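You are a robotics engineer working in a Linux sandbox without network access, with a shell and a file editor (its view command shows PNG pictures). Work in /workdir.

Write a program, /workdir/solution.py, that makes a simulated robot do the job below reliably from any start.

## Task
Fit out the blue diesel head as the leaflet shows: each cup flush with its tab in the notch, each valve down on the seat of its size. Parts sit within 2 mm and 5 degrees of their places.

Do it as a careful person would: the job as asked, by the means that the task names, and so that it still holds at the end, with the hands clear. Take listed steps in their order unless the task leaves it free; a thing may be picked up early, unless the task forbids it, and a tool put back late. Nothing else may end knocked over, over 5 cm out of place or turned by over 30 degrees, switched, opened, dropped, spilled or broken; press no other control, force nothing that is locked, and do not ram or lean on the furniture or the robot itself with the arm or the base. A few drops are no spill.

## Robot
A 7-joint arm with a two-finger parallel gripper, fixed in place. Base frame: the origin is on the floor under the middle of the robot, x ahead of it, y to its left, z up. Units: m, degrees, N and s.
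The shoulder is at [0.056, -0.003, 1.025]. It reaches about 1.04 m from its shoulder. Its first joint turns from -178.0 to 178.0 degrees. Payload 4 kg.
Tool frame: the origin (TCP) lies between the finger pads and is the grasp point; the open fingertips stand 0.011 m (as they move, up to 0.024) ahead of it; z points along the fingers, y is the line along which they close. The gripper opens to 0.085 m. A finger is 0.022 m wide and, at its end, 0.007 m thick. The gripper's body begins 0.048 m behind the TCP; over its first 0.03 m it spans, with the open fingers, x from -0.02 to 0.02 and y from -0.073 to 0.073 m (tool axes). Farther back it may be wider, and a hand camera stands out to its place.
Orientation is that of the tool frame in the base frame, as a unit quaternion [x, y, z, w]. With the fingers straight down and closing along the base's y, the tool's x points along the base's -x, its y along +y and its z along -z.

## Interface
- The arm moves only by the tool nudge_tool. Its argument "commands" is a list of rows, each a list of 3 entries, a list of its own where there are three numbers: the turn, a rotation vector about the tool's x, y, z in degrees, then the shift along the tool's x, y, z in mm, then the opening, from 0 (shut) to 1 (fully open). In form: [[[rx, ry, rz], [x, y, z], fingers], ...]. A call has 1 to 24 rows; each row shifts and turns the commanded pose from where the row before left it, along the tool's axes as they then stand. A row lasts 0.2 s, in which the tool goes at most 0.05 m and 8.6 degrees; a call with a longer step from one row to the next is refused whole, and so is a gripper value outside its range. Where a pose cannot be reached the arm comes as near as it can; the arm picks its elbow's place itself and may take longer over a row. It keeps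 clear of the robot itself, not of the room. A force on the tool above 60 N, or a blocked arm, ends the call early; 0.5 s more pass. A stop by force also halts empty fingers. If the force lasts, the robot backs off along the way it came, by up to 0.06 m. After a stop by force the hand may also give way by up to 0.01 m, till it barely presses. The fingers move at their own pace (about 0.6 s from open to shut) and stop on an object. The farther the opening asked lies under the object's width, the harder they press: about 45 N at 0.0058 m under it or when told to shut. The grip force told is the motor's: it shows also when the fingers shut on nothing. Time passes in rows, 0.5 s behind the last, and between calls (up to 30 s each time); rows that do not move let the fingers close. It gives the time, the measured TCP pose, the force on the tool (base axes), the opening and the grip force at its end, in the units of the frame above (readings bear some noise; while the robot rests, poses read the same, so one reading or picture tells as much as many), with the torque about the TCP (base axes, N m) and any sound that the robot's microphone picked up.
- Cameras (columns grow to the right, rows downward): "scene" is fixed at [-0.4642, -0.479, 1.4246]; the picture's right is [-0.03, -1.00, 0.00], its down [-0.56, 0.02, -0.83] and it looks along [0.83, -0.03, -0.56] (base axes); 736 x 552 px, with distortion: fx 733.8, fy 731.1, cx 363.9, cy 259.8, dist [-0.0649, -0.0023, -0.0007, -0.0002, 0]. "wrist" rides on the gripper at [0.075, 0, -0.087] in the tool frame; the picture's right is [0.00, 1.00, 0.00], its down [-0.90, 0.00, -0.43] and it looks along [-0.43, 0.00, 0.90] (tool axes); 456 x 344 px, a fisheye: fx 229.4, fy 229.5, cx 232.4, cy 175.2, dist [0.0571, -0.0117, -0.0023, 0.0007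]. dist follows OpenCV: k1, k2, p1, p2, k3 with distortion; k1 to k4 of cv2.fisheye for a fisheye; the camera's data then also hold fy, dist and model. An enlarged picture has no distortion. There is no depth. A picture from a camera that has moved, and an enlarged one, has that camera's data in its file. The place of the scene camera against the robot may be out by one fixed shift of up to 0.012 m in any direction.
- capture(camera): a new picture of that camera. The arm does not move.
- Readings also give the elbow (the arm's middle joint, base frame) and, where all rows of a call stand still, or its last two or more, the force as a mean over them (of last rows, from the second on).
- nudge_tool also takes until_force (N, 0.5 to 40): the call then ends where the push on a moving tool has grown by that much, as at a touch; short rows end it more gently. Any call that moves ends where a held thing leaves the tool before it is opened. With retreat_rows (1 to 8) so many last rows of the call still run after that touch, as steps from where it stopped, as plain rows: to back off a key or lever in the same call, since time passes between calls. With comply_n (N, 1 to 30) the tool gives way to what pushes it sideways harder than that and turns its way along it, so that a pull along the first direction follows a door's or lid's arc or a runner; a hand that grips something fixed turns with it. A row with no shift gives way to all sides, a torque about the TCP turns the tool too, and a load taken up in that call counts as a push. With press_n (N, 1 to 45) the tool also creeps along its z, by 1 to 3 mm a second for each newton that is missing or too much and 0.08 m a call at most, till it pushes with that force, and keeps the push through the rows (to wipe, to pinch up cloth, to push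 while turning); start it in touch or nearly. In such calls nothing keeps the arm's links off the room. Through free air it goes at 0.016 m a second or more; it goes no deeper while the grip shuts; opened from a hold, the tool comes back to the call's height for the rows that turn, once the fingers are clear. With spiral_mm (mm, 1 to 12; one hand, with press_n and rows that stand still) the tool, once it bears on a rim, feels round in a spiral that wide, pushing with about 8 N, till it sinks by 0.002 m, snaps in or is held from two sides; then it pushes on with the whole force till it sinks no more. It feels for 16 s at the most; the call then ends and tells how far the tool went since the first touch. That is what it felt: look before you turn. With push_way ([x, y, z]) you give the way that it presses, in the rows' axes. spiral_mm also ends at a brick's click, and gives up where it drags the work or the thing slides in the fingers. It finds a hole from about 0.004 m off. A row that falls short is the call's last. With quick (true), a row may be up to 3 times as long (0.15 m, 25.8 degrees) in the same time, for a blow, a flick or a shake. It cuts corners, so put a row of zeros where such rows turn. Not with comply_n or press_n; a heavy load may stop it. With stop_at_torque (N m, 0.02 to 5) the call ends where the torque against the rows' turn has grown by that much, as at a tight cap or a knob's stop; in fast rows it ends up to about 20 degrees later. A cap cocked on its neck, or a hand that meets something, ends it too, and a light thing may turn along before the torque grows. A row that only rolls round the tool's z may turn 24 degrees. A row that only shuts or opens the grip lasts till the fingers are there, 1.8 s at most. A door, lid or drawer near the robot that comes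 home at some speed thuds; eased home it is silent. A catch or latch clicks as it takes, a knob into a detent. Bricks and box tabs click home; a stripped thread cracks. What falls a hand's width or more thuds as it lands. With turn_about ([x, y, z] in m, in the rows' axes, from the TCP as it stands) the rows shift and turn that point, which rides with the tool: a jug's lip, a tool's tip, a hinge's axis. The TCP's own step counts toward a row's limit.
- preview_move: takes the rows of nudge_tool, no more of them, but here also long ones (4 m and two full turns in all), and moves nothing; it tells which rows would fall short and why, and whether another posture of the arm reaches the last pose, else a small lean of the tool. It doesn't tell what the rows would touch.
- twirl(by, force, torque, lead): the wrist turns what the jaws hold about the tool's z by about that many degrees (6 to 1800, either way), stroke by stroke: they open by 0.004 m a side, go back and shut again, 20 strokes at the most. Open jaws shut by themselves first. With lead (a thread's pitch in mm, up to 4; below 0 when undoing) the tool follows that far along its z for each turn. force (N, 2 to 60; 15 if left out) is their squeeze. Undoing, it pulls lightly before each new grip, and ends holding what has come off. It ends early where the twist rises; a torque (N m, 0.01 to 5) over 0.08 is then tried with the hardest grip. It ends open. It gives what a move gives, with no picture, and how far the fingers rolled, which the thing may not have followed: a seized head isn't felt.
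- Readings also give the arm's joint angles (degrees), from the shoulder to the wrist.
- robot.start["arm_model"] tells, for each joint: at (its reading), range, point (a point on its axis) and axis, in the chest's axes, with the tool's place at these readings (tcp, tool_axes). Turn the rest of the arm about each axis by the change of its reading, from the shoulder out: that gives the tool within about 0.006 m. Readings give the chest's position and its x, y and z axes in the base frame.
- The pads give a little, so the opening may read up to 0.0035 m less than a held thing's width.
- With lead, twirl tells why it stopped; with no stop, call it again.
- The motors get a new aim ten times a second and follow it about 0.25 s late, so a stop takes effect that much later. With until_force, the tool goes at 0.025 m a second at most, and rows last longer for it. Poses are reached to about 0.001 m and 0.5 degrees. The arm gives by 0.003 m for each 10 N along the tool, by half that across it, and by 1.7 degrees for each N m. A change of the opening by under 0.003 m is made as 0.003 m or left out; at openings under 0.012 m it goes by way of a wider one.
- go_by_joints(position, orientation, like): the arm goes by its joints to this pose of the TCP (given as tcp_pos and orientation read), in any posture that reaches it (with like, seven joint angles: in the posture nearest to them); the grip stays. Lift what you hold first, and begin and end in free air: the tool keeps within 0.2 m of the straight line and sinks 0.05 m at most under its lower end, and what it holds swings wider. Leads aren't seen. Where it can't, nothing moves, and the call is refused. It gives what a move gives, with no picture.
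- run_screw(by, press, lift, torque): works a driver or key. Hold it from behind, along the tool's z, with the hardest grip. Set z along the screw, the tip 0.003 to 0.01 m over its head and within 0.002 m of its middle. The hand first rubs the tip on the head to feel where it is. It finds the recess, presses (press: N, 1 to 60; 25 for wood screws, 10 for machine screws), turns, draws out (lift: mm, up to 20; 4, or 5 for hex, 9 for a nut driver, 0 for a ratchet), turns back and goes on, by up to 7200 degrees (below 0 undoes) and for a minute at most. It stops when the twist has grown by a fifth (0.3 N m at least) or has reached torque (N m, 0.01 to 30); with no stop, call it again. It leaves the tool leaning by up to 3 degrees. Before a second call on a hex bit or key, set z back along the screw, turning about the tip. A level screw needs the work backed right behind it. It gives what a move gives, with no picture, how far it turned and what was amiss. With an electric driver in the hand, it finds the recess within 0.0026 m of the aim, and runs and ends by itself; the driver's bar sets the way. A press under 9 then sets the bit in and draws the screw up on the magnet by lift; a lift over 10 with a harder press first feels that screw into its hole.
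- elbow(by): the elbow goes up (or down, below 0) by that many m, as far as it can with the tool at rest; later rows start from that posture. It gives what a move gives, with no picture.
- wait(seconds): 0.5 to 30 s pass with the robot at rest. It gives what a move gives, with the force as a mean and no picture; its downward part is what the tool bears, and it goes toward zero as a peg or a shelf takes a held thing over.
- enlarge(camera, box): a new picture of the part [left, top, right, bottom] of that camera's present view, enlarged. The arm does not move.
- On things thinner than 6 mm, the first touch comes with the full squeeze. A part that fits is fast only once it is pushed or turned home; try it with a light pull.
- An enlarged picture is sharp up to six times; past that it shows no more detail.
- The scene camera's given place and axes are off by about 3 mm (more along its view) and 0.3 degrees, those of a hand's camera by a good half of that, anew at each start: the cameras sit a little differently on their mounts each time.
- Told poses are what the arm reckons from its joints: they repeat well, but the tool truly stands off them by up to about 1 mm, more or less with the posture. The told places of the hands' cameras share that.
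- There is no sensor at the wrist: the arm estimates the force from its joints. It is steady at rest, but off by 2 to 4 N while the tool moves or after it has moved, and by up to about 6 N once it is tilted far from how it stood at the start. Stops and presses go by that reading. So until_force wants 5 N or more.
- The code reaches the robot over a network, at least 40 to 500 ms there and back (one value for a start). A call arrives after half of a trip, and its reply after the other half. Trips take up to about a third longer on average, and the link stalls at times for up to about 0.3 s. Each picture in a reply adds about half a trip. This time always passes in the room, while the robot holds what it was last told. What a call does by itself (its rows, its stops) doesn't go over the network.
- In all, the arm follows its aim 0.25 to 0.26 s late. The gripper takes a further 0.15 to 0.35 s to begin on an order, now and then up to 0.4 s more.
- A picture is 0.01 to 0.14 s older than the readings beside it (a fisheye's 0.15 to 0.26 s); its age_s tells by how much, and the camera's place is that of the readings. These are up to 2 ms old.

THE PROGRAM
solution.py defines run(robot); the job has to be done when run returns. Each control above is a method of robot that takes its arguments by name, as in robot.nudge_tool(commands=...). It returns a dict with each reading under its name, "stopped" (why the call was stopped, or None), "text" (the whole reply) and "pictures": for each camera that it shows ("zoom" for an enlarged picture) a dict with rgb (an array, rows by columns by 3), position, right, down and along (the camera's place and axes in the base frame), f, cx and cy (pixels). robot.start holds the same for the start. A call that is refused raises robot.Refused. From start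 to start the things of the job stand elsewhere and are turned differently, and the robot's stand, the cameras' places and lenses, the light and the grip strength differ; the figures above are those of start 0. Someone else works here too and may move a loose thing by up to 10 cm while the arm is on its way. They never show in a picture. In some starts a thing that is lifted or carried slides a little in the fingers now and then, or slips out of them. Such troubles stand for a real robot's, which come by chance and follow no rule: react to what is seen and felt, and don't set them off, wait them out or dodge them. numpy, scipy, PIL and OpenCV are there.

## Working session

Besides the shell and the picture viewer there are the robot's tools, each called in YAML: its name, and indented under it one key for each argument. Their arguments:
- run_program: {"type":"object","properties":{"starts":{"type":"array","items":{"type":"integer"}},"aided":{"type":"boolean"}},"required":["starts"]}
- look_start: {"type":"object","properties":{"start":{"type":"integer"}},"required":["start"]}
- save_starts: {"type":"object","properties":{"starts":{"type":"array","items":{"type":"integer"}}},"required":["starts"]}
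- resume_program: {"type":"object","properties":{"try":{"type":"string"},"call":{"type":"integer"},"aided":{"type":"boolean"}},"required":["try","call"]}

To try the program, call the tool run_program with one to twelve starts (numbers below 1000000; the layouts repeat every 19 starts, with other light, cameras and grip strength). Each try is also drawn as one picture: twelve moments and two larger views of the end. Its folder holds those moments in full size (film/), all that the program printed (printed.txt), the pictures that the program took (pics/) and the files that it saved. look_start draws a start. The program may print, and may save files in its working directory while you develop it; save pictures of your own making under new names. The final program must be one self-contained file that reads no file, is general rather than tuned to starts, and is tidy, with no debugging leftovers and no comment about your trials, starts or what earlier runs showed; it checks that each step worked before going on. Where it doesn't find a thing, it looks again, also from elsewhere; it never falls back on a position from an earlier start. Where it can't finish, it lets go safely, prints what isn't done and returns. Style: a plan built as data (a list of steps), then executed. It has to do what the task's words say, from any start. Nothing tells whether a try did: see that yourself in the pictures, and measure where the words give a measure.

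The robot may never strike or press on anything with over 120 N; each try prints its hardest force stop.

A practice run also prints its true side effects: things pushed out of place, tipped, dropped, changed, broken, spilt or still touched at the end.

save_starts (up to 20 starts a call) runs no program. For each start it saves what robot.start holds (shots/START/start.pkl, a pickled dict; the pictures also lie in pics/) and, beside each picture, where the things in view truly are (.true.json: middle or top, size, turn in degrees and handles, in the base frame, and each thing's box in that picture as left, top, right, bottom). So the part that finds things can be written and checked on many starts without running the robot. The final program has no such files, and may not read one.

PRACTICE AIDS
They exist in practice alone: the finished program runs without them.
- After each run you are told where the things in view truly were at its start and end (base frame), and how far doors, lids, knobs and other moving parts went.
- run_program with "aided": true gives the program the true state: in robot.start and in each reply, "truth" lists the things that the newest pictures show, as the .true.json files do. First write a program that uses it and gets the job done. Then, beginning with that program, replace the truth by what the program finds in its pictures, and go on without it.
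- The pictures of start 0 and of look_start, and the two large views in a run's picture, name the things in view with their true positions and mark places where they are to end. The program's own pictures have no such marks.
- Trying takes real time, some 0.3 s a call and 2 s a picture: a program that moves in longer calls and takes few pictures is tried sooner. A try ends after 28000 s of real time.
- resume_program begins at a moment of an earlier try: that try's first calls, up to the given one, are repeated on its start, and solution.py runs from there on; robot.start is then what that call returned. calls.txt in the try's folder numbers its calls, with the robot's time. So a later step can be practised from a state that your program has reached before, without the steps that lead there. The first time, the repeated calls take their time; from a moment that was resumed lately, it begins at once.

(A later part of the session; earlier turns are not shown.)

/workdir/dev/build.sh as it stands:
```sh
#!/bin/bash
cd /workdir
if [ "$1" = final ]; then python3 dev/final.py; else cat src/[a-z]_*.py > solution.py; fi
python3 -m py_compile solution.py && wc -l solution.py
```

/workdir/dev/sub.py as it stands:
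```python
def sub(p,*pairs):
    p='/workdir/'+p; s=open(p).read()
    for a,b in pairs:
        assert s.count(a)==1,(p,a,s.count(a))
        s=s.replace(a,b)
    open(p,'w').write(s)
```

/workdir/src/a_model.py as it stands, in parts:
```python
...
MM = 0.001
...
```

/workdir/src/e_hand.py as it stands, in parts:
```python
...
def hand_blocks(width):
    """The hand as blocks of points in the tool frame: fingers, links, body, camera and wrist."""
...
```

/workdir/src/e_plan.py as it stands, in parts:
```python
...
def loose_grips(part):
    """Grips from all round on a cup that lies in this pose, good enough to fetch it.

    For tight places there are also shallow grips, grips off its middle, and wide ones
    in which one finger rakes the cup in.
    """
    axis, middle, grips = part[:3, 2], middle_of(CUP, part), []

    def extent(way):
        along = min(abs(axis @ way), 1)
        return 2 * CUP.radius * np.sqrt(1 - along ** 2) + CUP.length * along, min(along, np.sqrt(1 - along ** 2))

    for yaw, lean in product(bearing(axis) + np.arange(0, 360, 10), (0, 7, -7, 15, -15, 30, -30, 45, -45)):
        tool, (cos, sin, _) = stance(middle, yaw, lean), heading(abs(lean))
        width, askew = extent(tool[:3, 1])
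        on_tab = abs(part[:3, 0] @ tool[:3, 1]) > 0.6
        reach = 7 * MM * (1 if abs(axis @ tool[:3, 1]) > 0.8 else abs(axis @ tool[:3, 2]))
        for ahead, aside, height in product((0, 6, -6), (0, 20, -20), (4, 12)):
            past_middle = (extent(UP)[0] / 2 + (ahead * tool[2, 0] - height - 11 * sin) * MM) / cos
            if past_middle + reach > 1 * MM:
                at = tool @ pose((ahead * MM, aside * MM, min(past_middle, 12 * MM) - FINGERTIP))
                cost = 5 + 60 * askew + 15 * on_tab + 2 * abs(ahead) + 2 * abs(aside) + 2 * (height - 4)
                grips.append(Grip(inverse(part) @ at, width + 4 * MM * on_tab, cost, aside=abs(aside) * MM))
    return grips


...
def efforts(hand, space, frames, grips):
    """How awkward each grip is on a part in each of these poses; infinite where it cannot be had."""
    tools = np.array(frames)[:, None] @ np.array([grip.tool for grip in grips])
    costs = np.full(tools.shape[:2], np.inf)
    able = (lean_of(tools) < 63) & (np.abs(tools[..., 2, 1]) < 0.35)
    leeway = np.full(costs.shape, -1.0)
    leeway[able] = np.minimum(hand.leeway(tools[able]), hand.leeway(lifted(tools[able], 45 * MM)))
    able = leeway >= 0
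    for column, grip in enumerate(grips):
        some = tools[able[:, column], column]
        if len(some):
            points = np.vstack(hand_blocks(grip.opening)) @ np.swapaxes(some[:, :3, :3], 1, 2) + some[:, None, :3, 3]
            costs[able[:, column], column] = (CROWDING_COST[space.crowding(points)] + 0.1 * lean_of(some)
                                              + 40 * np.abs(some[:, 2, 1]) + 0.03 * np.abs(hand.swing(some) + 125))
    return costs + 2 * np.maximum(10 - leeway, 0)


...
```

```bash
cd /workdir/dev; cat > t77.py <<'E'
from sub import sub
sub('src/e_plan.py',
("""            if past_middle + reach > 1 * MM:
""","""            if past_middle + reach > (8 if aside else 1) * MM:    # wide open fingers are shorter
"""),
("""            points = np.vstack(hand_blocks(grip.opening)) @ np.swapaxes(some[:, :3, :3], 1, 2) + some[:, None, :3, 3]
""","""            blocks = hand_blocks(grip.opening) + (hand_blocks(grip.width)[:2] if grip.aside else [])
            points = np.vstack(blocks) @ np.swapaxes(some[:, :3, :3], 1, 2) + some[:, None, :3, 3]
"""))
E
python3 t77.py; cat t64.py; cat final.py
```

```text
from t42 import *
from multiprocessing import Pool
g=Room.__init__.__globals__; g['log']=lambda *a:None
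run=sys.argv[1]
C=calls(run); L=logof(run)
n0=int([l for l in L if 'upright cup' in l][-1][1:].split()[0])
C,hand,head,views=load(run,[n0-6,n0-4,n0-2,n0])
room=Room(head,views,KINDS)
rng=np.random.default_rng(0)
# block frame from the valves
V=np.array([carry(inverse(head),f[:3,3]) for f in room.upright[LARGE][:3]+room.upright[SMALL][:3]])
mid=V.mean(0); u,s,vt=np.linalg.svd(V[:,:2]-mid[:2]); blk=head@level((mid[0],mid[1],-DECK_OVER_BENCH),bearing(vt[0]))
BH=np.array([0.0825,0.05])
def ext(part,way):
    a=abs(part[:3,2]@way); return CUP.radius*np.sqrt(max(1-a*a,0))+0.009*a
cases=[]
for i in range(int(sys.argv[2])):
    t=rng.random()
    way=lying(CUP)@turn('z',rng.uniform(-120,120)) if t<0.6 else pose(UP*CUP.length) if t<0.8 else turn('x',180)
    way=turn('z',rng.uniform(0,360))@way
    gap=rng.choice([0,0,0.004,0.01])
    where=rng.choice(['side','side','end','blockend','blockfront'])
    if where=='side': p,n=carry(head,(rng.uniform(-0.15,0.06),0.06,-DECK_OVER_BENCH)),head[:3,1]
    if where=='end': p,n=carry(head,(-0.15,rng.uniform(-0.02,0.06),-DECK_OVER_BENCH)),-head[:3,0]
    if where=='blockend':
        s=-np.sign(blk[:3,0]@head[:3,0]); p,n=carry(blk,(s*BH[0],rng.uniform(-0.05,0.05),0)),s*blk[:3,0]
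    if where=='blockfront':
        s=np.sign(blk[:3,1]@head[:3,1]); p,n=carry(blk,(rng.uniform(-0.08,0.03),s*BH[1],0)),s*blk[:3,1]
    part=pose(p+n*(ext(way,n)+gap))@way
    m=middle_of(CUP,part)
    if np.all(np.abs(carry(inverse(blk),m)[:2])<BH+0.009) or over_deck(head,m,0.009): continue
    if any(np.linalg.norm(m-f[:3,3])<0.035 for f in room.upright[CUP]): continue
    cases.append((where,t,gap,part))
def work(c):
    part=c[3]; sp=Space(room,CUP,part); G=GRIPS[CUP]+loose_grips(part)
    e=efforts(hand,sp,[part],G)[0]+[x.cost for x in G]
    return e.min()
if __name__=='__main__':
    t0=time.time()
    with Pool(2) as p: E=p.map(work,cases)
    print('time each',(time.time()-t0)*2/len(cases))
    for w in ['side','end','blockend','blockfront']:
        e=np.array([x for x,c in zip(E,cases) if c[0]==w]); print(w,len(e),'feasible %.2f'%np.isfinite(e).mean(),'median',np.median(e).round())
    print([(str(c[0]),'L' if c[1]<0.6 else 'U',int(c[2]*1000),(carry(inverse(head),middle_of(CUP,c[3]))[:2]*1000).round().astype(int).tolist()) for x,c in zip(E,cases) if not np.isfinite(x)][:25])
    sp=Space(room,CUP,room.upright[CUP][0])
    P=np.vstack([line((-BH[0],s*BH[1],0),(BH[0],s*BH[1],0),20)[:,:3] for s in(1,-1)]+[line((s*BH[0],-BH[1],0),(s*BH[0],BH[1],0),12)[:,:3] for s in(1,-1)])
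    im=mapimg(room,sp,np.vstack([carry(blk,P)+UP]+[middle_of(CUP,c[3])+UP*(1 if np.isfinite(x) else -1) for x,c in zip(E,cases)]),k=4)
    cv2.imwrite('/workdir/pics/a.jpg',im[250:1150,250:1350])
import ast, glob, re
src=''.join(open(f).read() for f in sorted(glob.glob('/workdir/src/[a-y]_*.py')))
drop=set()
for node in ast.walk(ast.parse(src)):
    if isinstance(node,ast.Expr) and isinstance(node.value,ast.Call) and getattr(node.value.func,'id','')=='log':
        drop|=set(range(node.lineno,node.end_lineno+1))
out=''.join(l for i,l in enumerate(src.splitlines(True),1) if i not in drop)
out=re.sub(r'\n+(# -{64} )',r'\n\n\n\1',out).rstrip()+'\n'
assert not re.search(r'\b(truth|desc)\(|[^.]\blog\(',out)
open('/workdir/solution.py','w').write(out)
```

```bash
cd /workdir; dev/build.sh final; awk 'length>120{print FILENAME": "FNR": "length}' solution.py; python3 -m pyflakes solution.py 2>&1 | head; cat src/b_view.py src/c_head.py
```

```text
1638 solution.py
python3.13: No module named pyflakes

# ---------------------------------------------------------------- pictures

class View:
    """A picture with its camera. `mount` corrects the camera's told pose."""

    def __init__(self, picture, mount=np.eye(4)):
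        self.rgb = np.asarray(picture["rgb"], np.float32)
        u, _, vt = np.linalg.svd(np.array([picture[k] for k in ("right", "down", "along")], float).T)
        self.told = pose(picture["position"], u @ vt)
        self.pose = self.told @ mount
        self.focal = np.array([picture["f"], picture.get("fy", picture["f"])], float)
        self.centre = np.array([picture["cx"], picture["cy"]], float)
        self.lens = picture.get("model")
        self.dist = np.array(picture.get("dist", []), float)
        self.free = np.ones(self.rgb.shape[:2], np.uint8)
        if self.lens == "fisheye":
            lit = cv2.blur(self.rgb.max(axis=2), (5, 5)) > 4
            self.free = cv2.erode(lit.astype(np.uint8), np.ones((5, 5)))
        self.whole = self.free
        self.blurred = {}

    @property
    def eye(self):
        return self.pose[:3, 3]

    def project(self, points):
        local = (np.asarray(points, float) - self.eye) @ self.pose[:3, :3]
        if self.lens == "fisheye":
            off = np.hypot(local[..., 0], local[..., 1]) + 1e-12
            angle = np.minimum(np.arctan2(off, local[..., 2]), 1.5)
            bent = angle * np.polyval(np.r_[self.dist[3::-1], 1], angle ** 2)
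            flat = local[..., :2] * (bent / off)[..., None]
        else:
            flat = local[..., :2] / np.maximum(local[..., 2:], 1e-3)
            if self.dist.any():
                k1, k2, p1, p2, k3 = self.dist
                x, y = flat[..., 0], flat[..., 1]
                r2 = np.minimum(x * x + y * y, 1.0)
                gain = 1 + k1 * r2 + k2 * r2 ** 2 + k3 * r2 ** 3
                flat = np.stack([x * gain + 2 * p1 * x * y + p2 * (r2 + 2 * x * x),
                                 y * gain + p1 * (r2 + 2 * y * y) + 2 * p2 * x * y], -1)
        return flat * self.focal + self.centre

    def sample(self, image, pixels, how=cv2.INTER_LINEAR):
        """The image's values at a two-dimensional array of pixel places."""
        pixels = np.clip(pixels, -1e4, 1e4).astype(np.float32)
        return cv2.remap(image, pixels[..., 0], pixels[..., 1], how)

    def without(self, things):
        """The same view, less what lies behind the hull of each of these sets of points."""
        view = copy.copy(self)
        view.free = self.free.copy()
        for points in things:
            hull = cv2.convexHull(np.clip(self.project(points), -1e4, 1e4).astype(np.int32))
            cv2.fillConvexPoly(view.free, hull, 0)
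        return view

    def layers(self, blur):
        """Brightness and two colour differences in linear light, in which blur leaves edges in place."""
        blur = round(blur, 1)
        if blur not in self.blurred:
            light = ((self.rgb + 4) / 128) ** 2.2
            layers = np.dstack([light.mean(axis=2), 0.7 * (light[..., 0] - light[..., 2]),
                                0.5 * (light[..., 1] - light[..., 0])])
            self.blurred[blur] = cv2.GaussianBlur(layers, (0, 0), blur)
        return self.blurred[blur]

    def pixel_size(self, point):
        return np.linalg.norm(point - self.eye) / self.focal[0]


class Chart:
    """A picture laid onto a level plane: a map of all that lies at one height."""

    def __init__(self, view, middle, half, cell):
        count = int(half / cell)
        steps = np.arange(-count, count + 1) * cell
        x, y = np.meshgrid(steps, steps)
        self.points = np.stack([x, y, 0 * x], -1) + middle
        pixels = view.project(self.points)
        shrink = cell / view.pixel_size(middle)
        rgb = cv2.GaussianBlur(view.rgb, (0, 0), 0.4 * shrink) if shrink > 1.5 else view.rgb
        self.rgb = view.sample(rgb, pixels)
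        self.seen = view.sample(view.free, pixels, cv2.INTER_NEAREST).astype(np.float32)
        self.cell = cell

    def grid(self, half):
        count = int(half / self.cell)
        return np.meshgrid(*[np.arange(-count, count + 1) * self.cell] * 2)

    def match(self, image, pattern, half, yaws, noise, least_seen=0.6):
        """Normalised correlation with a turned pattern: the best score and yaw for each cell."""
        x, y = self.grid(half)
        image = image * self.seen
        best, best_yaw = np.full(image.shape, -1.0), np.zeros(image.shape)

        def spread(layer, kernel):
            return cv2.filter2D(layer, -1, kernel.astype(np.float32), borderType=cv2.BORDER_CONSTANT)

        for yaw in yaws:
            c, s, _ = heading(yaw)
            value, weight = pattern(c * x + s * y, c * y - s * x)
            value = cv2.GaussianBlur(value.astype(np.float32), (0, 0), 0.7)
            weight = weight / weight.sum()
            share = np.maximum(spread(self.seen, weight), 1e-3)
            mean, own = spread(image, weight) / share, spread(self.seen, weight * value) / share
            spreads = np.maximum(spread(image * image, weight) / share - mean ** 2, 0) + noise ** 2
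            own_spread = np.maximum(spread(self.seen, weight * value ** 2) / share - own ** 2, 1e-3)
            score = (spread(image, weight * value) / share - mean * own) / np.sqrt(spreads * own_spread)
            score = np.where(share > least_seen, score * np.sqrt(share), -1)
            best_yaw[score > best] = yaw
            best = np.maximum(best, score)
        return best, best_yaw

    def peaks(self, score, least, apart):
        """Cells where the score peaks, the best first."""
        top = ndimage.maximum_filter(score, 2 * int(apart / self.cell) + 1)
        cells = zip(*np.nonzero((score == top) & (score > least)))
        return sorted(cells, key=lambda cell: -score[cell])


def brightness(rgb):
    return np.log(rgb.mean(axis=-1) + 12)


def warmth(rgb):
    return (rgb[..., 0] + rgb[..., 1] - 2 * rgb[..., 2]) / (rgb.sum(axis=-1) + 30)


# ---------------------------------------------------------------- fitting outlines to edges
# An outline is an array of rows: point (3), direction along the edge (3), and a sign that is
# 1 where the picture must be brighter to the right of that direction, seen from above,
# -1 where it must be darker and 0 where it may be either.

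AXES = ("x", "y", "z", "rx", "ry", "rz")
MM_AND_DEGREES = np.r_[[MM] * 3, [np.radians(1)] * 3]


def arc(x, y, z, radius, count, sign=0, start=0, end=360):
    angle = np.radians(start + (np.arange(count) + 0.5) / count * (end - start))
    c, s, one = np.cos(angle), np.sin(angle), np.ones(count)
    return np.stack([x + radius * c, y + radius * s, z * one, -s, c, 0 * one, sign * one], 1)


def line(start, end, count, sign=0):
    start, end = np.array(start, float), np.array(end, float)
    points = start + ((np.arange(count) + 0.5) / count)[:, None] * (end - start)
    return np.c_[points, np.tile(np.r_[unit(end - start), sign], (count, 1))]


def moved(frame, outline):
    return np.c_[carry(frame, outline[:, :3]), outline[:, 3:6] @ frame[:3, :3].T, outline[:, 6]]


def trace(view, frames, outline):
    """The outline's pixels in one or many frames, with the directions along and across it."""
    spin = np.swapaxes(frames[..., :3, :3], -1, -2)
    points = outline[:, :3] @ spin + frames[..., None, :3, 3]
    pixels = view.project(points)
    along = unit(view.project(points + 1e-4 * outline[:, 3:6] @ spin) - pixels)
    return pixels, along, np.stack([-along[..., 1], along[..., 0]], -1)


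def edge_strength(slope, light, sign):
    """How marked a change of light is to the eye; zero where it runs the wrong way."""
    return 2.6 * np.linalg.norm(slope, axis=-1) / (light + 0.01) ** 0.77 * (slope[..., 0] * sign >= 0)


def edge_scores(view, outline, frames, step):
    """For many frames, about `step` apart: how well the outline lies on edges, from 0 to 1."""
    frames = np.array(frames)
    blur = max(0.7 * step / view.pixel_size(frames[0, :3, 3]), 0.8)
    layers, scores = view.layers(blur), []
    for some in np.array_split(frames, len(frames) // 1000 + 1):
        pixels, along, normal = trace(view, some, outline)
        right, left, ahead, behind = (view.sample(layers, pixels + blur * way)
                                      for way in (normal, -normal, along, -along))
        light = (right[..., 0] + left[..., 0]) / 2
        marked = edge_strength(right - left, light, outline[:, 6]) - edge_strength(ahead - behind, light, 0)
        seen = view.sample(view.free, pixels, cv2.INTER_NEAREST)
        scores.append(np.sum(np.tanh(np.maximum(marked, 0) / 0.6) * seen, axis=1)
                      / np.maximum(seen.sum(axis=1), 0.7 * len(outline)))
    return np.concatenate(scores)


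def find_edges(view, frame, outline, reach):
    """For each point of the outline: its pixel, its normal and the way to the best edge along it."""
    pixels, along, normal = trace(view, frame, outline)
    steps = np.arange(-reach - 1, reach + 1.01, 0.5)
    across = pixels[:, None] + steps[None, :, None] * normal[:, None]
    profile = sum(view.sample(view.layers(0.7), across + side * along[:, None]) for side in (-1.2, 0, 1.2)) / 3
    light = ndimage.uniform_filter1d(profile[..., 0], 25, axis=1)[:, 1:-1]
    strength = edge_strength(profile[:, 2:] - profile[:, :-2], light, outline[:, 6:])
    steps = steps[1:-1]
    rows = np.arange(len(outline))
    best = np.argmax((strength * np.exp(-0.5 * (steps / reach) ** 2))[:, 1:-1], axis=1) + 1
    before, top, after = (strength[rows, best + k] for k in (-1, 0, 1))
    shift = np.clip(0.5 * (before - after) / np.minimum(before - 2 * top + after, -1e-6), -1, 1)
    seen = view.sample(view.free, across, cv2.INTER_NEAREST).all(axis=1)
    return pixels, normal, steps[best] + 0.5 * shift, top, seen


def fit_outline(sights, frame, doubt, reach):
    """Move a frame till its outlines lie on the edges in one or more pictures.

    `sights` pairs each view with its outline. `doubt` holds how far the frame may be off along and
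    about its own axes (mm, degrees), `reach` how far an outline may be off (m). Gives the frame and
    the share of the outlines that fits.
    """
    scale = np.array(doubt, float) * MM_AND_DEGREES + 1e-9
    start, state = frame, np.zeros(6)
    reach = float(np.clip(reach / sights[0][0].pixel_size(frame[:3, 3]), 2, 24))
    for reach in np.r_[np.geomspace(reach, 2, 6), 2, 2]:
        edges = [find_edges(view, frame, outline, reach) for view, outline in sights]
        pixels, normal, offset, strength, seen = (np.concatenate(column) for column in zip(*edges))
        if seen.sum() < 20:
            return frame, 0.0
        trust = seen * np.clip(strength / 0.3, 0, 1) ** 2

        def misses(at):
            trial = start @ twist(at * scale)
            now = np.vstack([view.project(carry(trial, outline[:, :3])) for view, outline in sights])
            return np.sum((now - pixels) * normal, axis=1) - offset

        miss = misses(state)
        slopes = np.stack([(misses(state + 1e-3 * e) - miss) * 1e3 for e in np.eye(6)], 1)
        step = np.zeros(6)
        for width in np.geomspace(reach, max(0.2 * reach, 0.4), 6):
            weight = trust / (1 + ((miss + slopes @ step) / width) ** 2) ** 2 / max(0.25 * reach, 0.6) ** 2
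            step = -np.linalg.solve(slopes.T @ (slopes * weight[:, None]) + np.eye(6),
                                    slopes.T @ (miss * weight) + state)
        state = state + step
        frame = start @ twist(state * scale)
    fits = seen & (np.abs(misses(state)) < 1.2) & (strength > 0.12)
    return frame, fits.sum() / max(seen.sum(), 0.25 * len(seen))


def trial_moves(ranges):
    """All shifts (mm) and turns (degrees) in ranges (low, high, step), named as in AXES."""
    moves = np.stack(np.meshgrid(*[span(*ranges.get(name, (0, 0, 1))) for name in AXES]), -1)
    moves = moves.reshape(-1, 6) * MM_AND_DEGREES
    trials = np.tile(np.eye(4), (len(moves), 1, 1))
    trials[:, :3, 3] = moves[:, :3]
    trials[:, :3, :3] = Rotation.from_rotvec(moves[:, 3:]).as_matrix()
    return trials


def locate(view, outline, frame, ranges, pivot=None):
    """Try a frame at all moves in these ranges, then fit it finely; gives it with its edge score.

    The moves go along and about the axes of `pivot`, or else the frame's own.
    """
    pivot = frame if pivot is None else pivot
    inner = inverse(pivot) @ frame
    outline, trials = moved(inner, outline), pivot @ trial_moves(ranges)
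    steps = [ranges.get(name, (0, 0, 0))[2] for name in AXES]
    best = trials[np.argmax(edge_scores(view, outline, trials, max(*steps[:3], 0.3) * MM))]
    best, _ = fit_outline([(view, outline)], best, steps, 0.3 * MM)
    return best @ inner, edge_scores(view, outline, [best], 0.3 * MM)[0]

# ---------------------------------------------------------------- the head

def deck_pattern(x, y):
    holes = DRILLINGS + [(c, POCKET_Y, POCKET_RADIUS) for c in CYLINDERS] + [
        (c + kind.place[0], SEAT_Y, kind.radius - 4 * MM) for c in CYLINDERS for kind in (LARGE, SMALL)]
    solid = np.ones(x.shape)
    for hole_x, hole_y, radius in holes:
        solid[np.hypot(x - hole_x, y - hole_y) < radius] = 0
    return solid, 1.0 * ((np.abs(x) < DECK_HALF[0] - 5 * MM) & (np.abs(y) < DECK_HALF[1] - 2 * MM))


def deck_outline():
    x, y = DECK_HALF
    parts = [arc(hole_x, hole_y, 0, radius - 0.12 * MM, 12 + int(radius / MM) * 2, 1)
             for hole_x, hole_y, radius in DRILLINGS]
    parts += [arc(c, POCKET_Y, 0, POCKET_RADIUS - 0.1 * MM, 24, 0, 115, 425) for c in CYLINDERS]
    parts += [line((-0.9 * x, s * y, 0), (0.9 * x, s * y, 0), 30) for s in (-1, 1)]
    parts += [line((s * x, -0.75 * y, 0), (s * x, 0.75 * y, 0), 12) for s in (-1, 1)]
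    return np.vstack(parts)


def spot_head(view, middle, half, yaws):
    """The head's rough pose from the pattern of its holes, and the score of that match."""
    chart = Chart(view, middle, half, 2.5 * MM if half > 0.3 else 1.5 * MM)
    score, yaw = chart.match(brightness(chart.rgb), deck_pattern, 0.15, yaws, 0.08)
    cell = np.unravel_index(np.argmax(score), score.shape)
    return level(chart.points[cell], yaw[cell]), score[cell]
```

```bash
cd /workdir; cat src/d_parts.py
```

```text
# ---------------------------------------------------------------- the parts in pictures

def cup_pattern(x, y):
    brass = (np.hypot(x, y) < CUP.radius) | ((x > 0) & (x < TAB_END) & (np.abs(y) < TAB_HALF))
    slot = np.hypot(x - SLOT_X, np.maximum(np.abs(y) - SLOT_HALF, 0)) < SLOT_RADIUS
    return 1.0 * (brass & ~slot), np.where(np.hypot(x, y) < 11 * MM, 3.0, np.hypot(x, y) < 20 * MM)


def facing(frame, eye):
    """The bearing of the eye in a part's frame."""
    return bearing(carry(inverse(frame), eye))


def slot_outline():
    near, far = SLOT_X + SLOT_RADIUS, SLOT_X - SLOT_RADIUS
    return np.vstack([arc(SLOT_X, SLOT_HALF, 0, 0.98 * SLOT_RADIUS, 10, 1, 0, 180),
                      arc(SLOT_X, -SLOT_HALF, 0, 0.98 * SLOT_RADIUS, 10, 1, 180, 360),
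                      line((near, -SLOT_HALF, 0), (near, SLOT_HALF, 0), 6, 1),
                      line((far, SLOT_HALF, 0), (far, -SLOT_HALF, 0), 6, 1)])


def face_outline():
    return np.vstack([arc(0, 0, 0, CUP.face, 70, 0, 14, 346), slot_outline()])


def top_outline(kind, frame, eye):
    """The edges of a part's top as the eye sees them."""
    if kind is CUP:
        tab = [line((15 * MM, y, 0), (17.8 * MM, y, 0), 6) for y in (-TAB_HALF, TAB_HALF)]
        return np.vstack([face_outline()] + tab)
    front = facing(frame, eye)
    return np.vstack([arc(0, 0, 0, kind.face, 80),
                      arc(0, 0, -RIM_HEIGHT, kind.radius, 20, 0, front - 60, front + 60)])


def foot_outline(kind, frame, eye):
    """The edges of a part's lower end; a valve's, with its groove, is dark against the deck."""
    front, end = facing(frame, eye), -kind.length
    if kind is CUP:
        return arc(0, 0, end + CHAMFER, kind.face, 40, 0, front - 65, front + 65)
    left, right = (heading(front + s * 88) * STEM_RADIUS + UP * end for s in (1, -1))
    return np.vstack([
        line(left + UP * 8 * MM, left + UP * 22 * MM, 10, 1),
        line(right + UP * 22 * MM, right + UP * 8 * MM, 10, 1),
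        arc(0, 0, end + 0.4 * MM, STEM_RADIUS, 20, 1, front - 85, front + 85),
        arc(0, 0, end + 4.5 * MM, STEM_RADIUS, 14, -1, front - 70, front + 70),
        arc(0, 0, end + 5.2 * MM, 2.5 * MM, 10, 1, front - 60, front + 60)])


def hull_of(kind, frame, margin):
    """Points round a part's top and round its lower end."""
    foot = kind.radius if kind is CUP else STEM_RADIUS
    return carry(frame, np.vstack([arc(0, 0, 0, kind.radius + margin, 12)[:, :3],
                                   arc(0, 0, -kind.length, foot + margin, 12)[:, :3]]))


def ring_score(chart, radius):
    """For each cell: how much of a circle round it runs along edges."""
    root = np.sqrt(chart.rgb + 4)
    layers = cv2.GaussianBlur(np.dstack([root.mean(axis=2), root[..., 0] - root[..., 2]]), (0, 0), 0.7)
    down, right = np.gradient(layers, axis=(0, 1))
    norm = cv2.erode(chart.seen, np.ones((3, 3))) / (np.sum(right ** 2 + down ** 2, axis=2) + 0.2 ** 2)
    x, y = chart.grid(radius + 4 * chart.cell)
    ring = np.exp(-0.5 * ((np.hypot(x, y) - radius) / (0.6 * chart.cell)) ** 2)
    wave = ring / ring.sum() * np.exp(2j * np.arctan2(y, x))
    return (cv2.filter2D(np.sum(right ** 2 - down ** 2, axis=2) * norm, -1, wave.real)
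            + cv2.filter2D(np.sum(2 * right * down, axis=2) * norm, -1, wave.imag))


def spot_parts(view, kind, middle, half, least):
    """Likely upright parts with their tops at the height of `middle`, the likeliest first."""
    chart = Chart(view, middle, half + 25 * MM, float(np.clip(view.pixel_size(middle), 0.7 * MM, 1.4 * MM)))
    if kind is CUP:
        brass = np.sqrt(chart.rgb + 4) @ np.array([0.5, 1.0, -1.0], np.float32)
        score, yaw = chart.match(brass, cup_pattern, 20 * MM, np.arange(0, 360, 10), 0.4, 0.8)
        glare = cv2.blur(chart.rgb[..., 0], (5, 5)) > 235
        score[(cv2.blur(warmth(chart.rgb), (9, 9)) < 0.1) & ~glare] = 0
    else:
        score = ring_score(chart, kind.face)
        score[cv2.blur(warmth(chart.rgb), (13, 13)) > 0.22] = 0
        yaw = 0 * score
    return [(level(chart.points[cell], yaw[cell]), score[cell]) for cell in chart.peaks(score, least, 15 * MM)]


# ---------------------------------------------------------------- parts that have fallen

def unhidden(outline, frame, eye):
    """The part of an outline that the cup's own body does not hide."""
    points = outline[:, None, :3]
    rays = points + unit(carry(inverse(frame), eye) - points) * np.array([1.5, 3, 6, 10, 15, 22])[:, None] * MM
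    inside = ((np.hypot(rays[..., 0], rays[..., 1]) < CUP.radius - 0.5 * MM)
              & (np.abs(rays[..., 2] + CUP.length / 2) < CUP.length / 2 - 0.4 * MM))
    return outline[~inside.any(axis=1)]


def body_outline(kind, frame, eye):
    """The edges of a part's round body as the eye sees them, however it lies."""
    front = facing(frame, eye)
    radius, start, count = (CUP.radius, 2 * MM, 8) if kind is CUP else (STEM_RADIUS, 22 * MM, 30)
    sides = [line(side - UP * start, side - UP * (kind.length - 2 * MM), count)
             for side in (heading(front + s * 88) * radius for s in (1, -1))]
    if kind is not CUP:
        return np.vstack(sides + [arc(0, 0, -RIM_HEIGHT / 2, kind.radius, 40), arc(0, 0, -kind.length, radius, 8)])
    rims = [arc(0, 0, z, CUP.face, 36) for z in (0, CHAMFER - CUP.length)]
    if carry(inverse(frame), eye)[2] < -CUP.length:
        rims.append(arc(0, 0, -CUP.length, CUP.face - CHAMFER, 24))
    aslant = abs(unit(eye - frame[:3, 3]) @ frame[:3, 2]) < 0.95
    return unhidden(np.vstack(rims + sides * int(aslant)), frame, eye)


def tab_outline(frame, eye):
    """The edges of a cup's tab and slot that the eye can see."""
    sides, ends = (-TAB_HALF, TAB_HALF), (0, -TAB_HEIGHT)
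    edges = [line((14.5 * MM, y, z), (TAB_END, y, z), 4) for y in sides for z in ends]
    edges += [line((TAB_END, -TAB_HALF, z), (TAB_END, TAB_HALF, z), 4) for z in ends]
    edges += [line((TAB_END, y, 0), (TAB_END, y, -TAB_HEIGHT), 4) for y in sides]
    return unhidden(np.vstack(edges + [slot_outline()[::2]]), frame, eye)


def tab_evidence(view, frame):
    """How much speaks for a cup's tab and slot being where this frame has them."""
    outline = tab_outline(frame, view.eye)
    if not len(outline):
        return 0.0
    pixels = view.project(carry(frame, outline[None, :, :3]))
    shown = view.sample(view.free, pixels, cv2.INTER_NEAREST).sum()
    return edge_scores(view, outline, [frame], 0.6 * MM)[0] * max(shown, 0.7 * len(outline)) - 0.3 * shown


def centred(kind):
    """A part's frame as seen from its middle."""
    return pose(UP * kind.length / 2)


def middle_of(kind, frame):
    return carry(frame, -UP * kind.length / 2)


def lying(kind):
    """The pose of a part on its side, x up, with its middle over the origin."""
    thin = kind.radius if kind is CUP else STEM_RADIUS
    slope = np.degrees(np.arctan2(kind.radius - thin, kind.length))
    return pose(UP * (kind.radius + thin) / 2) @ turn("y", slope - 90) @ centred(kind)


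def as_seen(kind, view, frame):
    """A part's pose, shifted to suit one picture: each has its own share of the arm's errors."""
    return fit_outline([(view, body_outline(kind, frame, view.eye))], frame, (1, 1, 1, 0, 0, 0), 1.2 * MM)[0]


def fit_body(kind, views, guesses, shifts):
    """Of these guesses, each tried at these shifts, the pose that suits all views best, with its score."""
    def scores(view, frame, trials, step):
        return edge_scores(view, body_outline(kind, frame, view.eye), trials, step)

    trials = [trial_moves(shifts) @ guess for guess in guesses]
    rough = [sum(scores(view, guess, some, 1.6 * MM) for view in views) for guess, some in zip(guesses, trials)]
    found = []
    for best in np.argsort([-some.max() for some in rough])[:3]:
        frame = trials[best][np.argmax(rough[best])]
        for reach in (2.5 * MM, 1.2 * MM):
            sights = [(view, body_outline(kind, frame, view.eye)) for view in views]
            frame, _ = fit_outline(sights, frame, (2, 2, 2, 6, 6, 0), reach)
        fine = [scores(view, frame, [as_seen(kind, view, frame)], 0.6 * MM) for view in views]
        found.append((frame, np.median(fine)))
    return max(found, key=lambda pair: pair[1])


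def fit_fallen_cup(views, middle, floor):
    """The pose of a cup near that point, however it lies on a floor at that height, with its score."""
    def body_at(tilts, height, rises):
        ways = [level(np.r_[middle[:2], floor + height], yaw) @ turn("y", tilt) @ centred(CUP) for tilt in tilts
                for yaw in np.linspace(0, 360, int(30 * np.sin(np.radians(tilt))) + 1, endpoint=False)]
        return fit_body(CUP, views, ways, dict(x=(-10, 10, 2), y=(-10, 10, 2), z=rises))

    body, score = max(body_at([0], CUP.length / 2, (-1, 1, 2)), body_at([90], CUP.radius, (-1, 1, 2)),
                      key=lambda pair: pair[1])
    if score < 0.7:
        body, score = max((body, score), body_at(span(0, 90, 15), CUP.radius, (-3, 12, 3)), key=lambda pair: pair[1])
    trials = []
    for end in (body, body @ pose(-UP * CUP.length) @ turn("x", 180)):
        seen = [as_seen(CUP, view, end) for view in views]
        for roll in (turn("z", angle) for angle in range(0, 360, 3)):
            evidence = sum(tab_evidence(view, frame @ roll) for view, frame in zip(views, seen))
            sunk = carry(end @ roll, (TAB_END, 0, 0))[2] < floor - 3 * MM
            trials.append((evidence - 100 * sunk, end @ roll))
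    log("evidence", [round(float(max(t[0] for t in part))) for part in (trials[:120], trials[120:])])
    return max(trials, key=lambda pair: pair[0])[1], score
```

```bash
cd /workdir; cat > dev/unused.py <<'E'
import ast,collections,re
src=open('/workdir/solution.py').read(); t=ast.parse(src)
for f in ast.walk(t):
    if isinstance(f,ast.FunctionDef):
        st={n.id for n in ast.walk(f) if isinstance(n,ast.Name) and isinstance(n.ctx,ast.Store)}|{a.arg for a in f.args.args}
        ld={n.id for n in ast.walk(f) if isinstance(n,ast.Name) and isinstance(n.ctx,ast.Load)}
        u=st-ld-{'_','self'}
        if u: print(f.name,u)
words=collections.Counter(re.findall(r'[A-Za-z_]\w*',src))
names=[n.name for n in ast.walk(t) if isinstance(n,(ast.FunctionDef,ast.ClassDef))]+[x.id for n in t.body if isinstance(n,ast.Assign) for x in ast.walk(n) if isinstance(x,ast.Name) and isinstance(x.ctx,ast.Store)]
names+=[n.attr for n in ast.walk(t) if isinstance(n,ast.Attribute) and isinstance(n.ctx,ast.Store)]
names+=[a.asname or a.name for n in t.body if isinstance(n,(ast.Import,ast.ImportFrom)) for a in n.names]
print([n for n in set(names) if words[n]<2])
E
python3 dev/unused.py; grep -nE "open\(|pickle|truth|print\(" solution.py; md5sum solution.py
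```

```text
['run']
1601:                print(f"{kind.name}: {trouble}; trying again")
1633:            print(f"Stopped at '{name}': {trouble}.")
1634:            print("Not done: " + "; ".join(step[0] for step in PLAN[index:]) + ".")
1637:        print("All cups and valves are fitted.")
e575395097579ee04881abfc80760052  solution.py
```

run_program:
  starts: [110,111,112,113,114,115,116,117,118,119]

```text
start 110: the program ran to its end; ended at 575 s after 389 calls; force stops 0; side effects: none; picture: runs/033_start110/film.png
truly, at the start (base frame, m): large intake valve middle [0.355, -0.451, 0.795], turned -136.0 degrees; small exhaust valve middle [0.395, -0.413, 0.795], turned -136.0 degrees; precombustion cup middle [0.253, -0.516, 0.749], turned -124.0 degrees; large intake valve middle [0.357, -0.374, 0.795], turned -136.0 degrees; small exhaust valve middle [0.315, -0.489, 0.795], turned -136.0 degrees; precombustion cup middle [0.152, -0.631, 0.749], turned -126.0 degrees; large intake valve middle [0.278, -0.45, 0.795], turned -136.0 degrees; small exhaust valve middle [0.317, -0.412, 0.795], turned -136.0 degrees; precombustion cup middle [0.177, -0.562, 0.749], turned -87.0 degrees
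truly, at the end (base frame, m): large intake valve middle [0.403, -0.561, 0.806], turned 116.0 degrees; small exhaust valve middle [0.319, -0.645, 0.806], turned 180.0 degrees; precombustion cup middle [0.361, -0.545, 0.846], turned -136.0 degrees; large intake valve middle [0.29, -0.674, 0.806], turned -180.0 degrees; small exhaust valve middle [0.376, -0.589, 0.806], turned -121.0 degrees; precombustion cup middle [0.305, -0.602, 0.846], turned -133.0 degrees; large intake valve middle [0.347, -0.618, 0.806], turned 120.0 degrees; small exhaust valve middle [0.263, -0.702, 0.806], turned -178.0 degrees; precombustion cup middle [0.248, -0.659, 0.846], turned -133.0 degrees; leaflet middle [0.463, -0.736, 0.873], turned -135.0 degrees; valve block middle [0.336, -0.431, 0.76], turned -136.0 degrees
cup: the arm was stopped on its way: stopped in row 5: the held thing left the tool; the commanded pose is now the measured one; trying again
All cups and valves are fitted.

start 111: the program ran to its end; ended at 891 s after 515 calls; force stops 0; side effects: none; picture: runs/033_start111/film.png
truly, at the start (base frame, m): large intake valve middle [0.357, -0.444, 0.795], turned -134.0 degrees; small exhaust valve middle [0.395, -0.404, 0.795], turned -134.0 degrees; precombustion cup middle [0.205, -0.534, 0.749], turned -114.0 degrees; large intake valve middle [0.356, -0.367, 0.795], turned -134.0 degrees; small exhaust valve middle [0.319, -0.484, 0.795], turned -134.0 degrees; precombustion cup middle [0.118, -0.609, 0.749], turned -130.0 degrees; large intake valve middle [0.28, -0.447, 0.795], turned -134.0 degrees; small exhaust valve middle [0.318, -0.407, 0.795], turned -134.0 degrees; precombustion cup middle [0.121, -0.788, 0.749],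 turned -65.0 degrees; valve block middle [0.337, -0.425, 0.76], turned -134.0 degrees
truly, at the end (base frame, m): large intake valve middle [0.404, -0.561, 0.806], turned 110.0 degrees; small exhaust valve middle [0.32, -0.645, 0.806], turned -175.0 degrees; precombustion cup middle [0.248, -0.658, 0.846], turned -132.0 degrees; large intake valve middle [0.29, -0.674, 0.806], turned -152.0 degrees; small exhaust valve middle [0.376, -0.589, 0.806], turned -134.0 degrees; precombustion cup middle [0.361, -0.545, 0.846], turned -138.0 degrees; large intake valve middle [0.347, -0.618, 0.806], turned -144.0 degrees; small exhaust valve middle [0.263, -0.702, 0.806], turned -157.0 degrees; precombustion cup middle [0.305, -0.602, 0.846], turned -133.0 degrees; leaflet middle [0.483, -0.724, 0.873], turned -137.0 degrees; valve block middle [0.337, -0.425, 0.76], turned -134.0 degrees
cup: the arm was stopped on its way: stopped in row 5: the held thing left the tool; the commanded pose is now the measured one; trying again
cup: it did not come up with the fingers; trying again
cup: the arm was stopped on its way: stopped in row 7: the held thing left the tool; the commanded pose is now the measured one; trying again
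All cups and valves are fitted.

start 112: the program ran to its end; ended at 589 s after 346 calls; force stops 0; side effects: none; picture: runs/033_start112/film.png
truly, at the start (base frame, m): large intake valve middle [0.347, -0.45, 0.795], turned -144.0 degrees; small exhaust valve middle [0.391, -0.418, 0.795], turned -144.0 degrees; precombustion cup middle [0.199, -0.564, 0.749], turned -100.0 degrees; large intake valve middle [0.359, -0.374, 0.795], turned -144.0 degrees; small exhaust valve middle [0.303, -0.483, 0.795], turned -144.0 degrees; precombustion cup middle [0.189, -0.762, 0.749], turned -136.0 degrees; large intake valve middle [0.271, -0.44, 0.795], turned -144.0 degrees; small exhaust valve middle [0.315, -0.407, 0.795], turned -144.0 degrees; precombustion cup middle [0.077, -0.717, 0.749], turned -107.0 degrees; valve block middle [0.331, -0.429, 0.76], turned -144.0 degrees
truly, at the end (base frame, m): large intake valve middle [0.347, -0.618, 0.806], turned -176.0 degrees; small exhaust valve middle [0.376, -0.589, 0.806], turned -165.0 degrees; precombustion cup middle [0.248, -0.658, 0.846], turned -134.0 degrees; large intake valve middle [0.404, -0.561, 0.806], turned -161.0 degrees; small exhaust valve middle [0.319, -0.645, 0.806], turned -170.0 degrees; precombustion cup middle [0.361, -0.545, 0.846], turned -137.0 degrees; large intake valve middle [0.29, -0.674, 0.806], turned -176.0 degrees; small exhaust valve middle [0.263, -0.702, 0.806], turned -180.0 degrees; precombustion cup middle [0.305, -0.602, 0.846], turned -137.0 degrees; leaflet middle [0.452, -0.758, 0.873], turned -134.0 degrees; valve block middle [0.331, -0.429, 0.76], turned -144.0 degrees
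All cups and valves are fitted.

start 113: the program ran to its end; ended at 515 s after 367 calls; force stops 0; side effects: none; picture: runs/033_start113/film.png
truly, at the start (base frame, m): large intake valve middle [0.322, -0.462, 0.795], turned -141.0 degrees; small exhaust valve middle [0.365, -0.427, 0.795], turned -141.0 degrees; precombustion cup middle [0.194, -0.555, 0.749], turned -98.0 degrees; large intake valve middle [0.331, -0.385, 0.795], turned -141.0 degrees; small exhaust valve middle [0.279, -0.496, 0.795], turned -141.0 degrees; precombustion cup middle [0.153, -0.705, 0.749], turned -165.0 degrees; large intake valve middle [0.245, -0.454, 0.795], turned -141.0 degrees; small exhaust valve middle [0.288, -0.42, 0.795], turned -141.0 degrees; precombustion cup middle [0.072, -0.693, 0.749], turned -108.0 degrees; valve block middle [0.305, -0.441, 0.76], turned -141.0 degrees
truly, at the end (base frame, m): large intake valve middle [0.347, -0.618, 0.806], turned -167.0 degrees; small exhaust valve middle [0.376, -0.589, 0.806], turned -161.0 degrees; precombustion cup middle [0.248, -0.658, 0.846], turned -134.0 degrees; large intake valve middle [0.29, -0.674, 0.806], turned -173.0 degrees; small exhaust valve middle [0.319, -0.645, 0.806], turned -170.0 degrees; precombustion cup middle [0.361, -0.545, 0.846], turned -135.0 degrees; large intake valve middle [0.403, -0.561, 0.806], turned 172.0 degrees; small exhaust valve middle [0.263, -0.702, 0.806], turned -175.0 degrees; precombustion cup middle [0.305, -0.602, 0.846], turned -133.0 degrees; leaflet middle [0.459, -0.754, 0.873], turned -134.0 degrees; valve block middle [0.305, -0.441, 0.76], turned -141.0 degrees
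All cups and valves are fitted.

start 114: the program ran to its end; ended at 782 s after 476 calls; force stops 0; side effects: none; picture: runs/033_start114/film.png
truly, at the start (base frame, m): large intake valve middle [0.329, -0.446, 0.795], turned -139.0 degrees; small exhaust valve middle [0.371, -0.41, 0.795], turned -139.0 degrees; precombustion cup middle [0.206, -0.569, 0.749], turned -86.0 degrees; large intake valve middle [0.335, -0.369, 0.795], turned -139.0 degrees; small exhaust valve middle [0.287, -0.482, 0.795], turned -139.0 degrees; precombustion cup middle [0.156, -0.616, 0.749], turned -154.0 degrees; large intake valve middle [0.252, -0.441, 0.795], turned -139.0 degrees; small exhaust valve middle [0.294, -0.405, 0.795], turned -139.0 degrees; precombustion cup middle [0.136, -0.787, 0.749], turned -68.0 degrees; valve block middle [0.311, -0.426, 0.76], turned -139.0 degrees
truly, at the end (base frame, m): large intake valve middle [0.347, -0.618, 0.806], turned -166.0 degrees; small exhaust valve middle [0.376, -0.589, 0.806], turned -167.0 degrees; precombustion cup middle [0.361, -0.545, 0.846], turned -136.0 degrees; large intake valve middle [0.29, -0.674, 0.806], turned -166.0 degrees; small exhaust valve middle [0.319, -0.645, 0.806], turned -166.0 degrees; precombustion cup middle [0.305, -0.602, 0.846], turned -136.0 degrees; large intake valve middle [0.403, -0.561, 0.806], turned 127.0 degrees; small exhaust valve middle [0.263, -0.702, 0.806], turned 169.0 degrees; precombustion cup middle [0.249, -0.658, 0.846], turned -134.0 degrees; leaflet middle [0.46, -0.75, 0.873], turned -137.0 degrees; valve block middle [0.311, -0.426, 0.76], turned -139.0 degrees
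cup: it is not where it was seen; trying again
cup: the arm was stopped on its way: stopped in row 17: the held thing left the tool; the commanded pose is now the measured one; trying again
All cups and valves are fitted.

start 115: the program ran to its end; ended at 604 s after 342 calls; force stops 0; side effects: none; picture: runs/033_start115/film.png
truly, at the start (base frame, m): large intake valve middle [0.302, -0.47, 0.795], turned -142.0 degrees; small exhaust valve middle [0.346, -0.436, 0.795], turned -142.0 degrees; precombustion cup middle [0.191, -0.549, 0.749], turned -96.0 degrees; large intake valve middle [0.313, -0.394, 0.795], turned -142.0 degrees; small exhaust valve middle [0.259, -0.504, 0.795], turned -142.0 degrees; precombustion cup middle [0.129, -0.698, 0.749], turned -133.0 degrees; large intake valve middle [0.226, -0.461, 0.795], turned -142.0 degrees; small exhaust valve middle [0.269, -0.427, 0.795], turned -142.0 degrees; precombustion cup middle [0.135, -0.632, 0.749], turned -72.0 degrees
truly, at the end (base frame, m): large intake valve middle [0.347, -0.618, 0.806], turned -172.0 degrees; small exhaust valve middle [0.32, -0.645, 0.806], turned -147.0 degrees; precombustion cup middle [0.248, -0.659, 0.846], turned -137.0 degrees; large intake valve middle [0.29, -0.674, 0.806], turned -180.0 degrees; small exhaust valve middle [0.376, -0.589, 0.806], turned -127.0 degrees; precombustion cup middle [0.305, -0.602, 0.846], turned -136.0 degrees; large intake valve middle [0.404, -0.561, 0.806], turned -137.0 degrees; small exhaust valve middle [0.263, -0.702, 0.806], turned -180.0 degrees; precombustion cup middle [0.362, -0.545, 0.846], turned -132.0 degrees; leaflet middle [0.444, -0.767, 0.873], turned -136.0 degrees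; valve block middle [0.286, -0.449, 0.76], turned -142.0 degrees
small valve: it did not come up with the fingers; trying again
All cups and valves are fitted.

start 116: the program ran to its end; ended at 535 s after 352 calls; force stops 0; side effects: none; picture: runs/033_start116/film.png
truly, at the start (base frame, m): large intake valve middle [0.36, -0.432, 0.795], turned -137.0 degrees; small exhaust valve middle [0.4, -0.395, 0.795], turned -137.0 degrees; precombustion cup middle [0.243, -0.532, 0.749], turned -79.0 degrees; large intake valve middle [0.363, -0.355, 0.795], turned -137.0 degrees; small exhaust valve middle [0.32, -0.47, 0.795], turned -137.0 degrees; precombustion cup middle [0.201, -0.574, 0.749], turned -130.0 degrees; large intake valve middle [0.283, -0.431, 0.795], turned -137.0 degrees; small exhaust valve middle [0.323, -0.393, 0.795], turned -137.0 degrees; precombustion cup middle [0.16, -0.739, 0.749], turned -80.0 degrees
truly, at the end (base frame, m): large intake valve middle [0.403, -0.561, 0.806], turned -154.0 degrees; small exhaust valve middle [0.376, -0.589, 0.806], turned -161.0 degrees; precombustion cup middle [0.361, -0.545, 0.846], turned -138.0 degrees; large intake valve middle [0.29, -0.674, 0.806], turned -176.0 degrees; small exhaust valve middle [0.263, -0.702, 0.806], turned -177.0 degrees; precombustion cup middle [0.248, -0.659, 0.846], turned -135.0 degrees; large intake valve middle [0.347, -0.618, 0.806], turned 14.0 degrees; small exhaust valve middle [0.319, -0.645, 0.806], turned -154.0 degrees; precombustion cup middle [0.305, -0.602, 0.846], turned -134.0 degrees; leaflet middle [0.472, -0.734, 0.873], turned -136.0 degrees; valve block middle [0.342, -0.413, 0.76], turned -137.0 degrees
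All cups and valves are fitted.

start 117: the program ran to its end; ended at 501 s after 351 calls; force stops 0; side effects: none; picture: runs/033_start117/film.png
truly, at the start (base frame, m): large intake valve middle [0.325, -0.438, 0.795], turned -133.0 degrees; small exhaust valve middle [0.362, -0.397, 0.795], turned -133.0 degrees; precombustion cup middle [0.18, -0.526, 0.749], turned -81.0 degrees; large intake valve middle [0.323, -0.361, 0.795], turned -133.0 degrees; small exhaust valve middle [0.287, -0.478, 0.795], turned -133.0 degrees; precombustion cup middle [0.119, -0.568, 0.749], turned -144.0 degrees; large intake valve middle [0.248, -0.441, 0.795], turned -133.0 degrees; small exhaust valve middle [0.285, -0.401, 0.795], turned -133.0 degrees; precombustion cup middle [0.097, -0.677, 0.749], turned -42.0 degrees; valve block middle [0.305, -0.419, 0.76], turned -133.0 degrees
truly, at the end (base frame, m): large intake valve middle [0.347, -0.618, 0.806], turned -169.0 degrees; small exhaust valve middle [0.376, -0.589, 0.806], turned -129.0 degrees; precombustion cup middle [0.362, -0.545, 0.846], turned -138.0 degrees; large intake valve middle [0.29, -0.674, 0.806], turned 180.0 degrees; small exhaust valve middle [0.319, -0.645, 0.806], turned -149.0 degrees; precombustion cup middle [0.305, -0.602, 0.846], turned -135.0 degrees; large intake valve middle [0.404, -0.561, 0.806], turned 20.0 degrees; small exhaust valve middle [0.263, -0.702, 0.806], turned -153.0 degrees; precombustion cup middle [0.248, -0.658, 0.846], turned -132.0 degrees; leaflet middle [0.485, -0.724, 0.873], turned -136.0 degrees; valve block middle [0.305, -0.419, 0.76], turned -133.0 degrees
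All cups and valves are fitted.

start 118: the program ran to its end; ended at 552 s after 332 calls; force stops 0; side effects: none; picture: runs/033_start118/film.png
truly, at the start (base frame, m): large intake valve middle [0.312, -0.492, 0.795], turned -138.0 degrees; small exhaust valve middle [0.353, -0.455, 0.795], turned -138.0 degrees; precombustion cup middle [0.195, -0.575, 0.749], turned -79.0 degrees; large intake valve middle [0.317, -0.415, 0.795], turned -138.0 degrees; small exhaust valve middle [0.271, -0.529, 0.795], turned -138.0 degrees; precombustion cup middle [0.158, -0.634, 0.749], turned -149.0 degrees; large intake valve middle [0.235, -0.489, 0.795], turned -138.0 degrees; small exhaust valve middle [0.276, -0.452, 0.795], turned -138.0 degrees; precombustion cup middle [0.11, -0.603, 0.749], turned -74.0 degrees
truly, at the end (base frame, m): large intake valve middle [0.404, -0.561, 0.806], turned 55.0 degrees; small exhaust valve middle [0.376, -0.589, 0.806], turned 84.0 degrees; precombustion cup middle [0.248, -0.658, 0.846], turned -137.0 degrees; large intake valve middle [0.291, -0.674, 0.806], turned -159.0 degrees; small exhaust valve middle [0.319, -0.645, 0.806], turned -131.0 degrees; precombustion cup middle [0.305, -0.601, 0.846], turned -137.0 degrees; large intake valve middle [0.347, -0.618, 0.806], turned -152.0 degrees; small exhaust valve middle [0.263, -0.702, 0.806], turned -173.0 degrees; precombustion cup middle [0.362, -0.545, 0.846], turned -138.0 degrees; leaflet middle [0.43, -0.772, 0.873], turned -137.0 degrees; valve block middle [0.294, -0.472, 0.76], turned -138.0 degrees
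All cups and valves are fitted.

start 119: the program ran to its end; ended at 502 s after 363 calls; force stops 0; side effects: none; picture: runs/033_start119/film.png
truly, at the start (base frame, m): large intake valve middle [0.298, -0.504, 0.795], turned -135.0 degrees; small exhaust valve middle [0.337, -0.466, 0.795], turned -135.0 degrees; precombustion cup middle [0.181, -0.573, 0.749], turned -88.0 degrees; large intake valve middle [0.299, -0.427, 0.795], turned -135.0 degrees; small exhaust valve middle [0.259, -0.543, 0.795], turned -135.0 degrees; precombustion cup middle [0.15, -0.621, 0.749], turned -157.0 degrees; large intake valve middle [0.221, -0.504, 0.795], turned -135.0 degrees; small exhaust valve middle [0.26, -0.466, 0.795], turned -135.0 degrees; precombustion cup middle [0.091, -0.636, 0.749], turned -38.0 degrees; valve block middle [0.279, -0.485, 0.76], turned -135.0 degrees
truly, at the end (base frame, m): large intake valve middle [0.403, -0.561, 0.806], turned 60.0 degrees; small exhaust valve middle [0.376, -0.589, 0.806], turned -135.0 degrees; precombustion cup middle [0.248, -0.658, 0.846], turned -136.0 degrees; large intake valve middle [0.29, -0.674, 0.806], turned -150.0 degrees; small exhaust valve middle [0.319, -0.645, 0.806], turned -141.0 degrees; precombustion cup middle [0.361, -0.545, 0.846], turned -137.0 degrees; large intake valve middle [0.347, -0.617, 0.806], turned -140.0 degrees; small exhaust valve middle [0.263, -0.702, 0.806], turned -159.0 degrees; precombustion cup middle [0.305, -0.602, 0.846], turned -133.0 degrees; leaflet middle [0.455, -0.743, 0.873], turned -136.0 degrees; valve block middle [0.279, -0.485, 0.76], turned -135.0 degrees
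All cups and valves are fitted.
```

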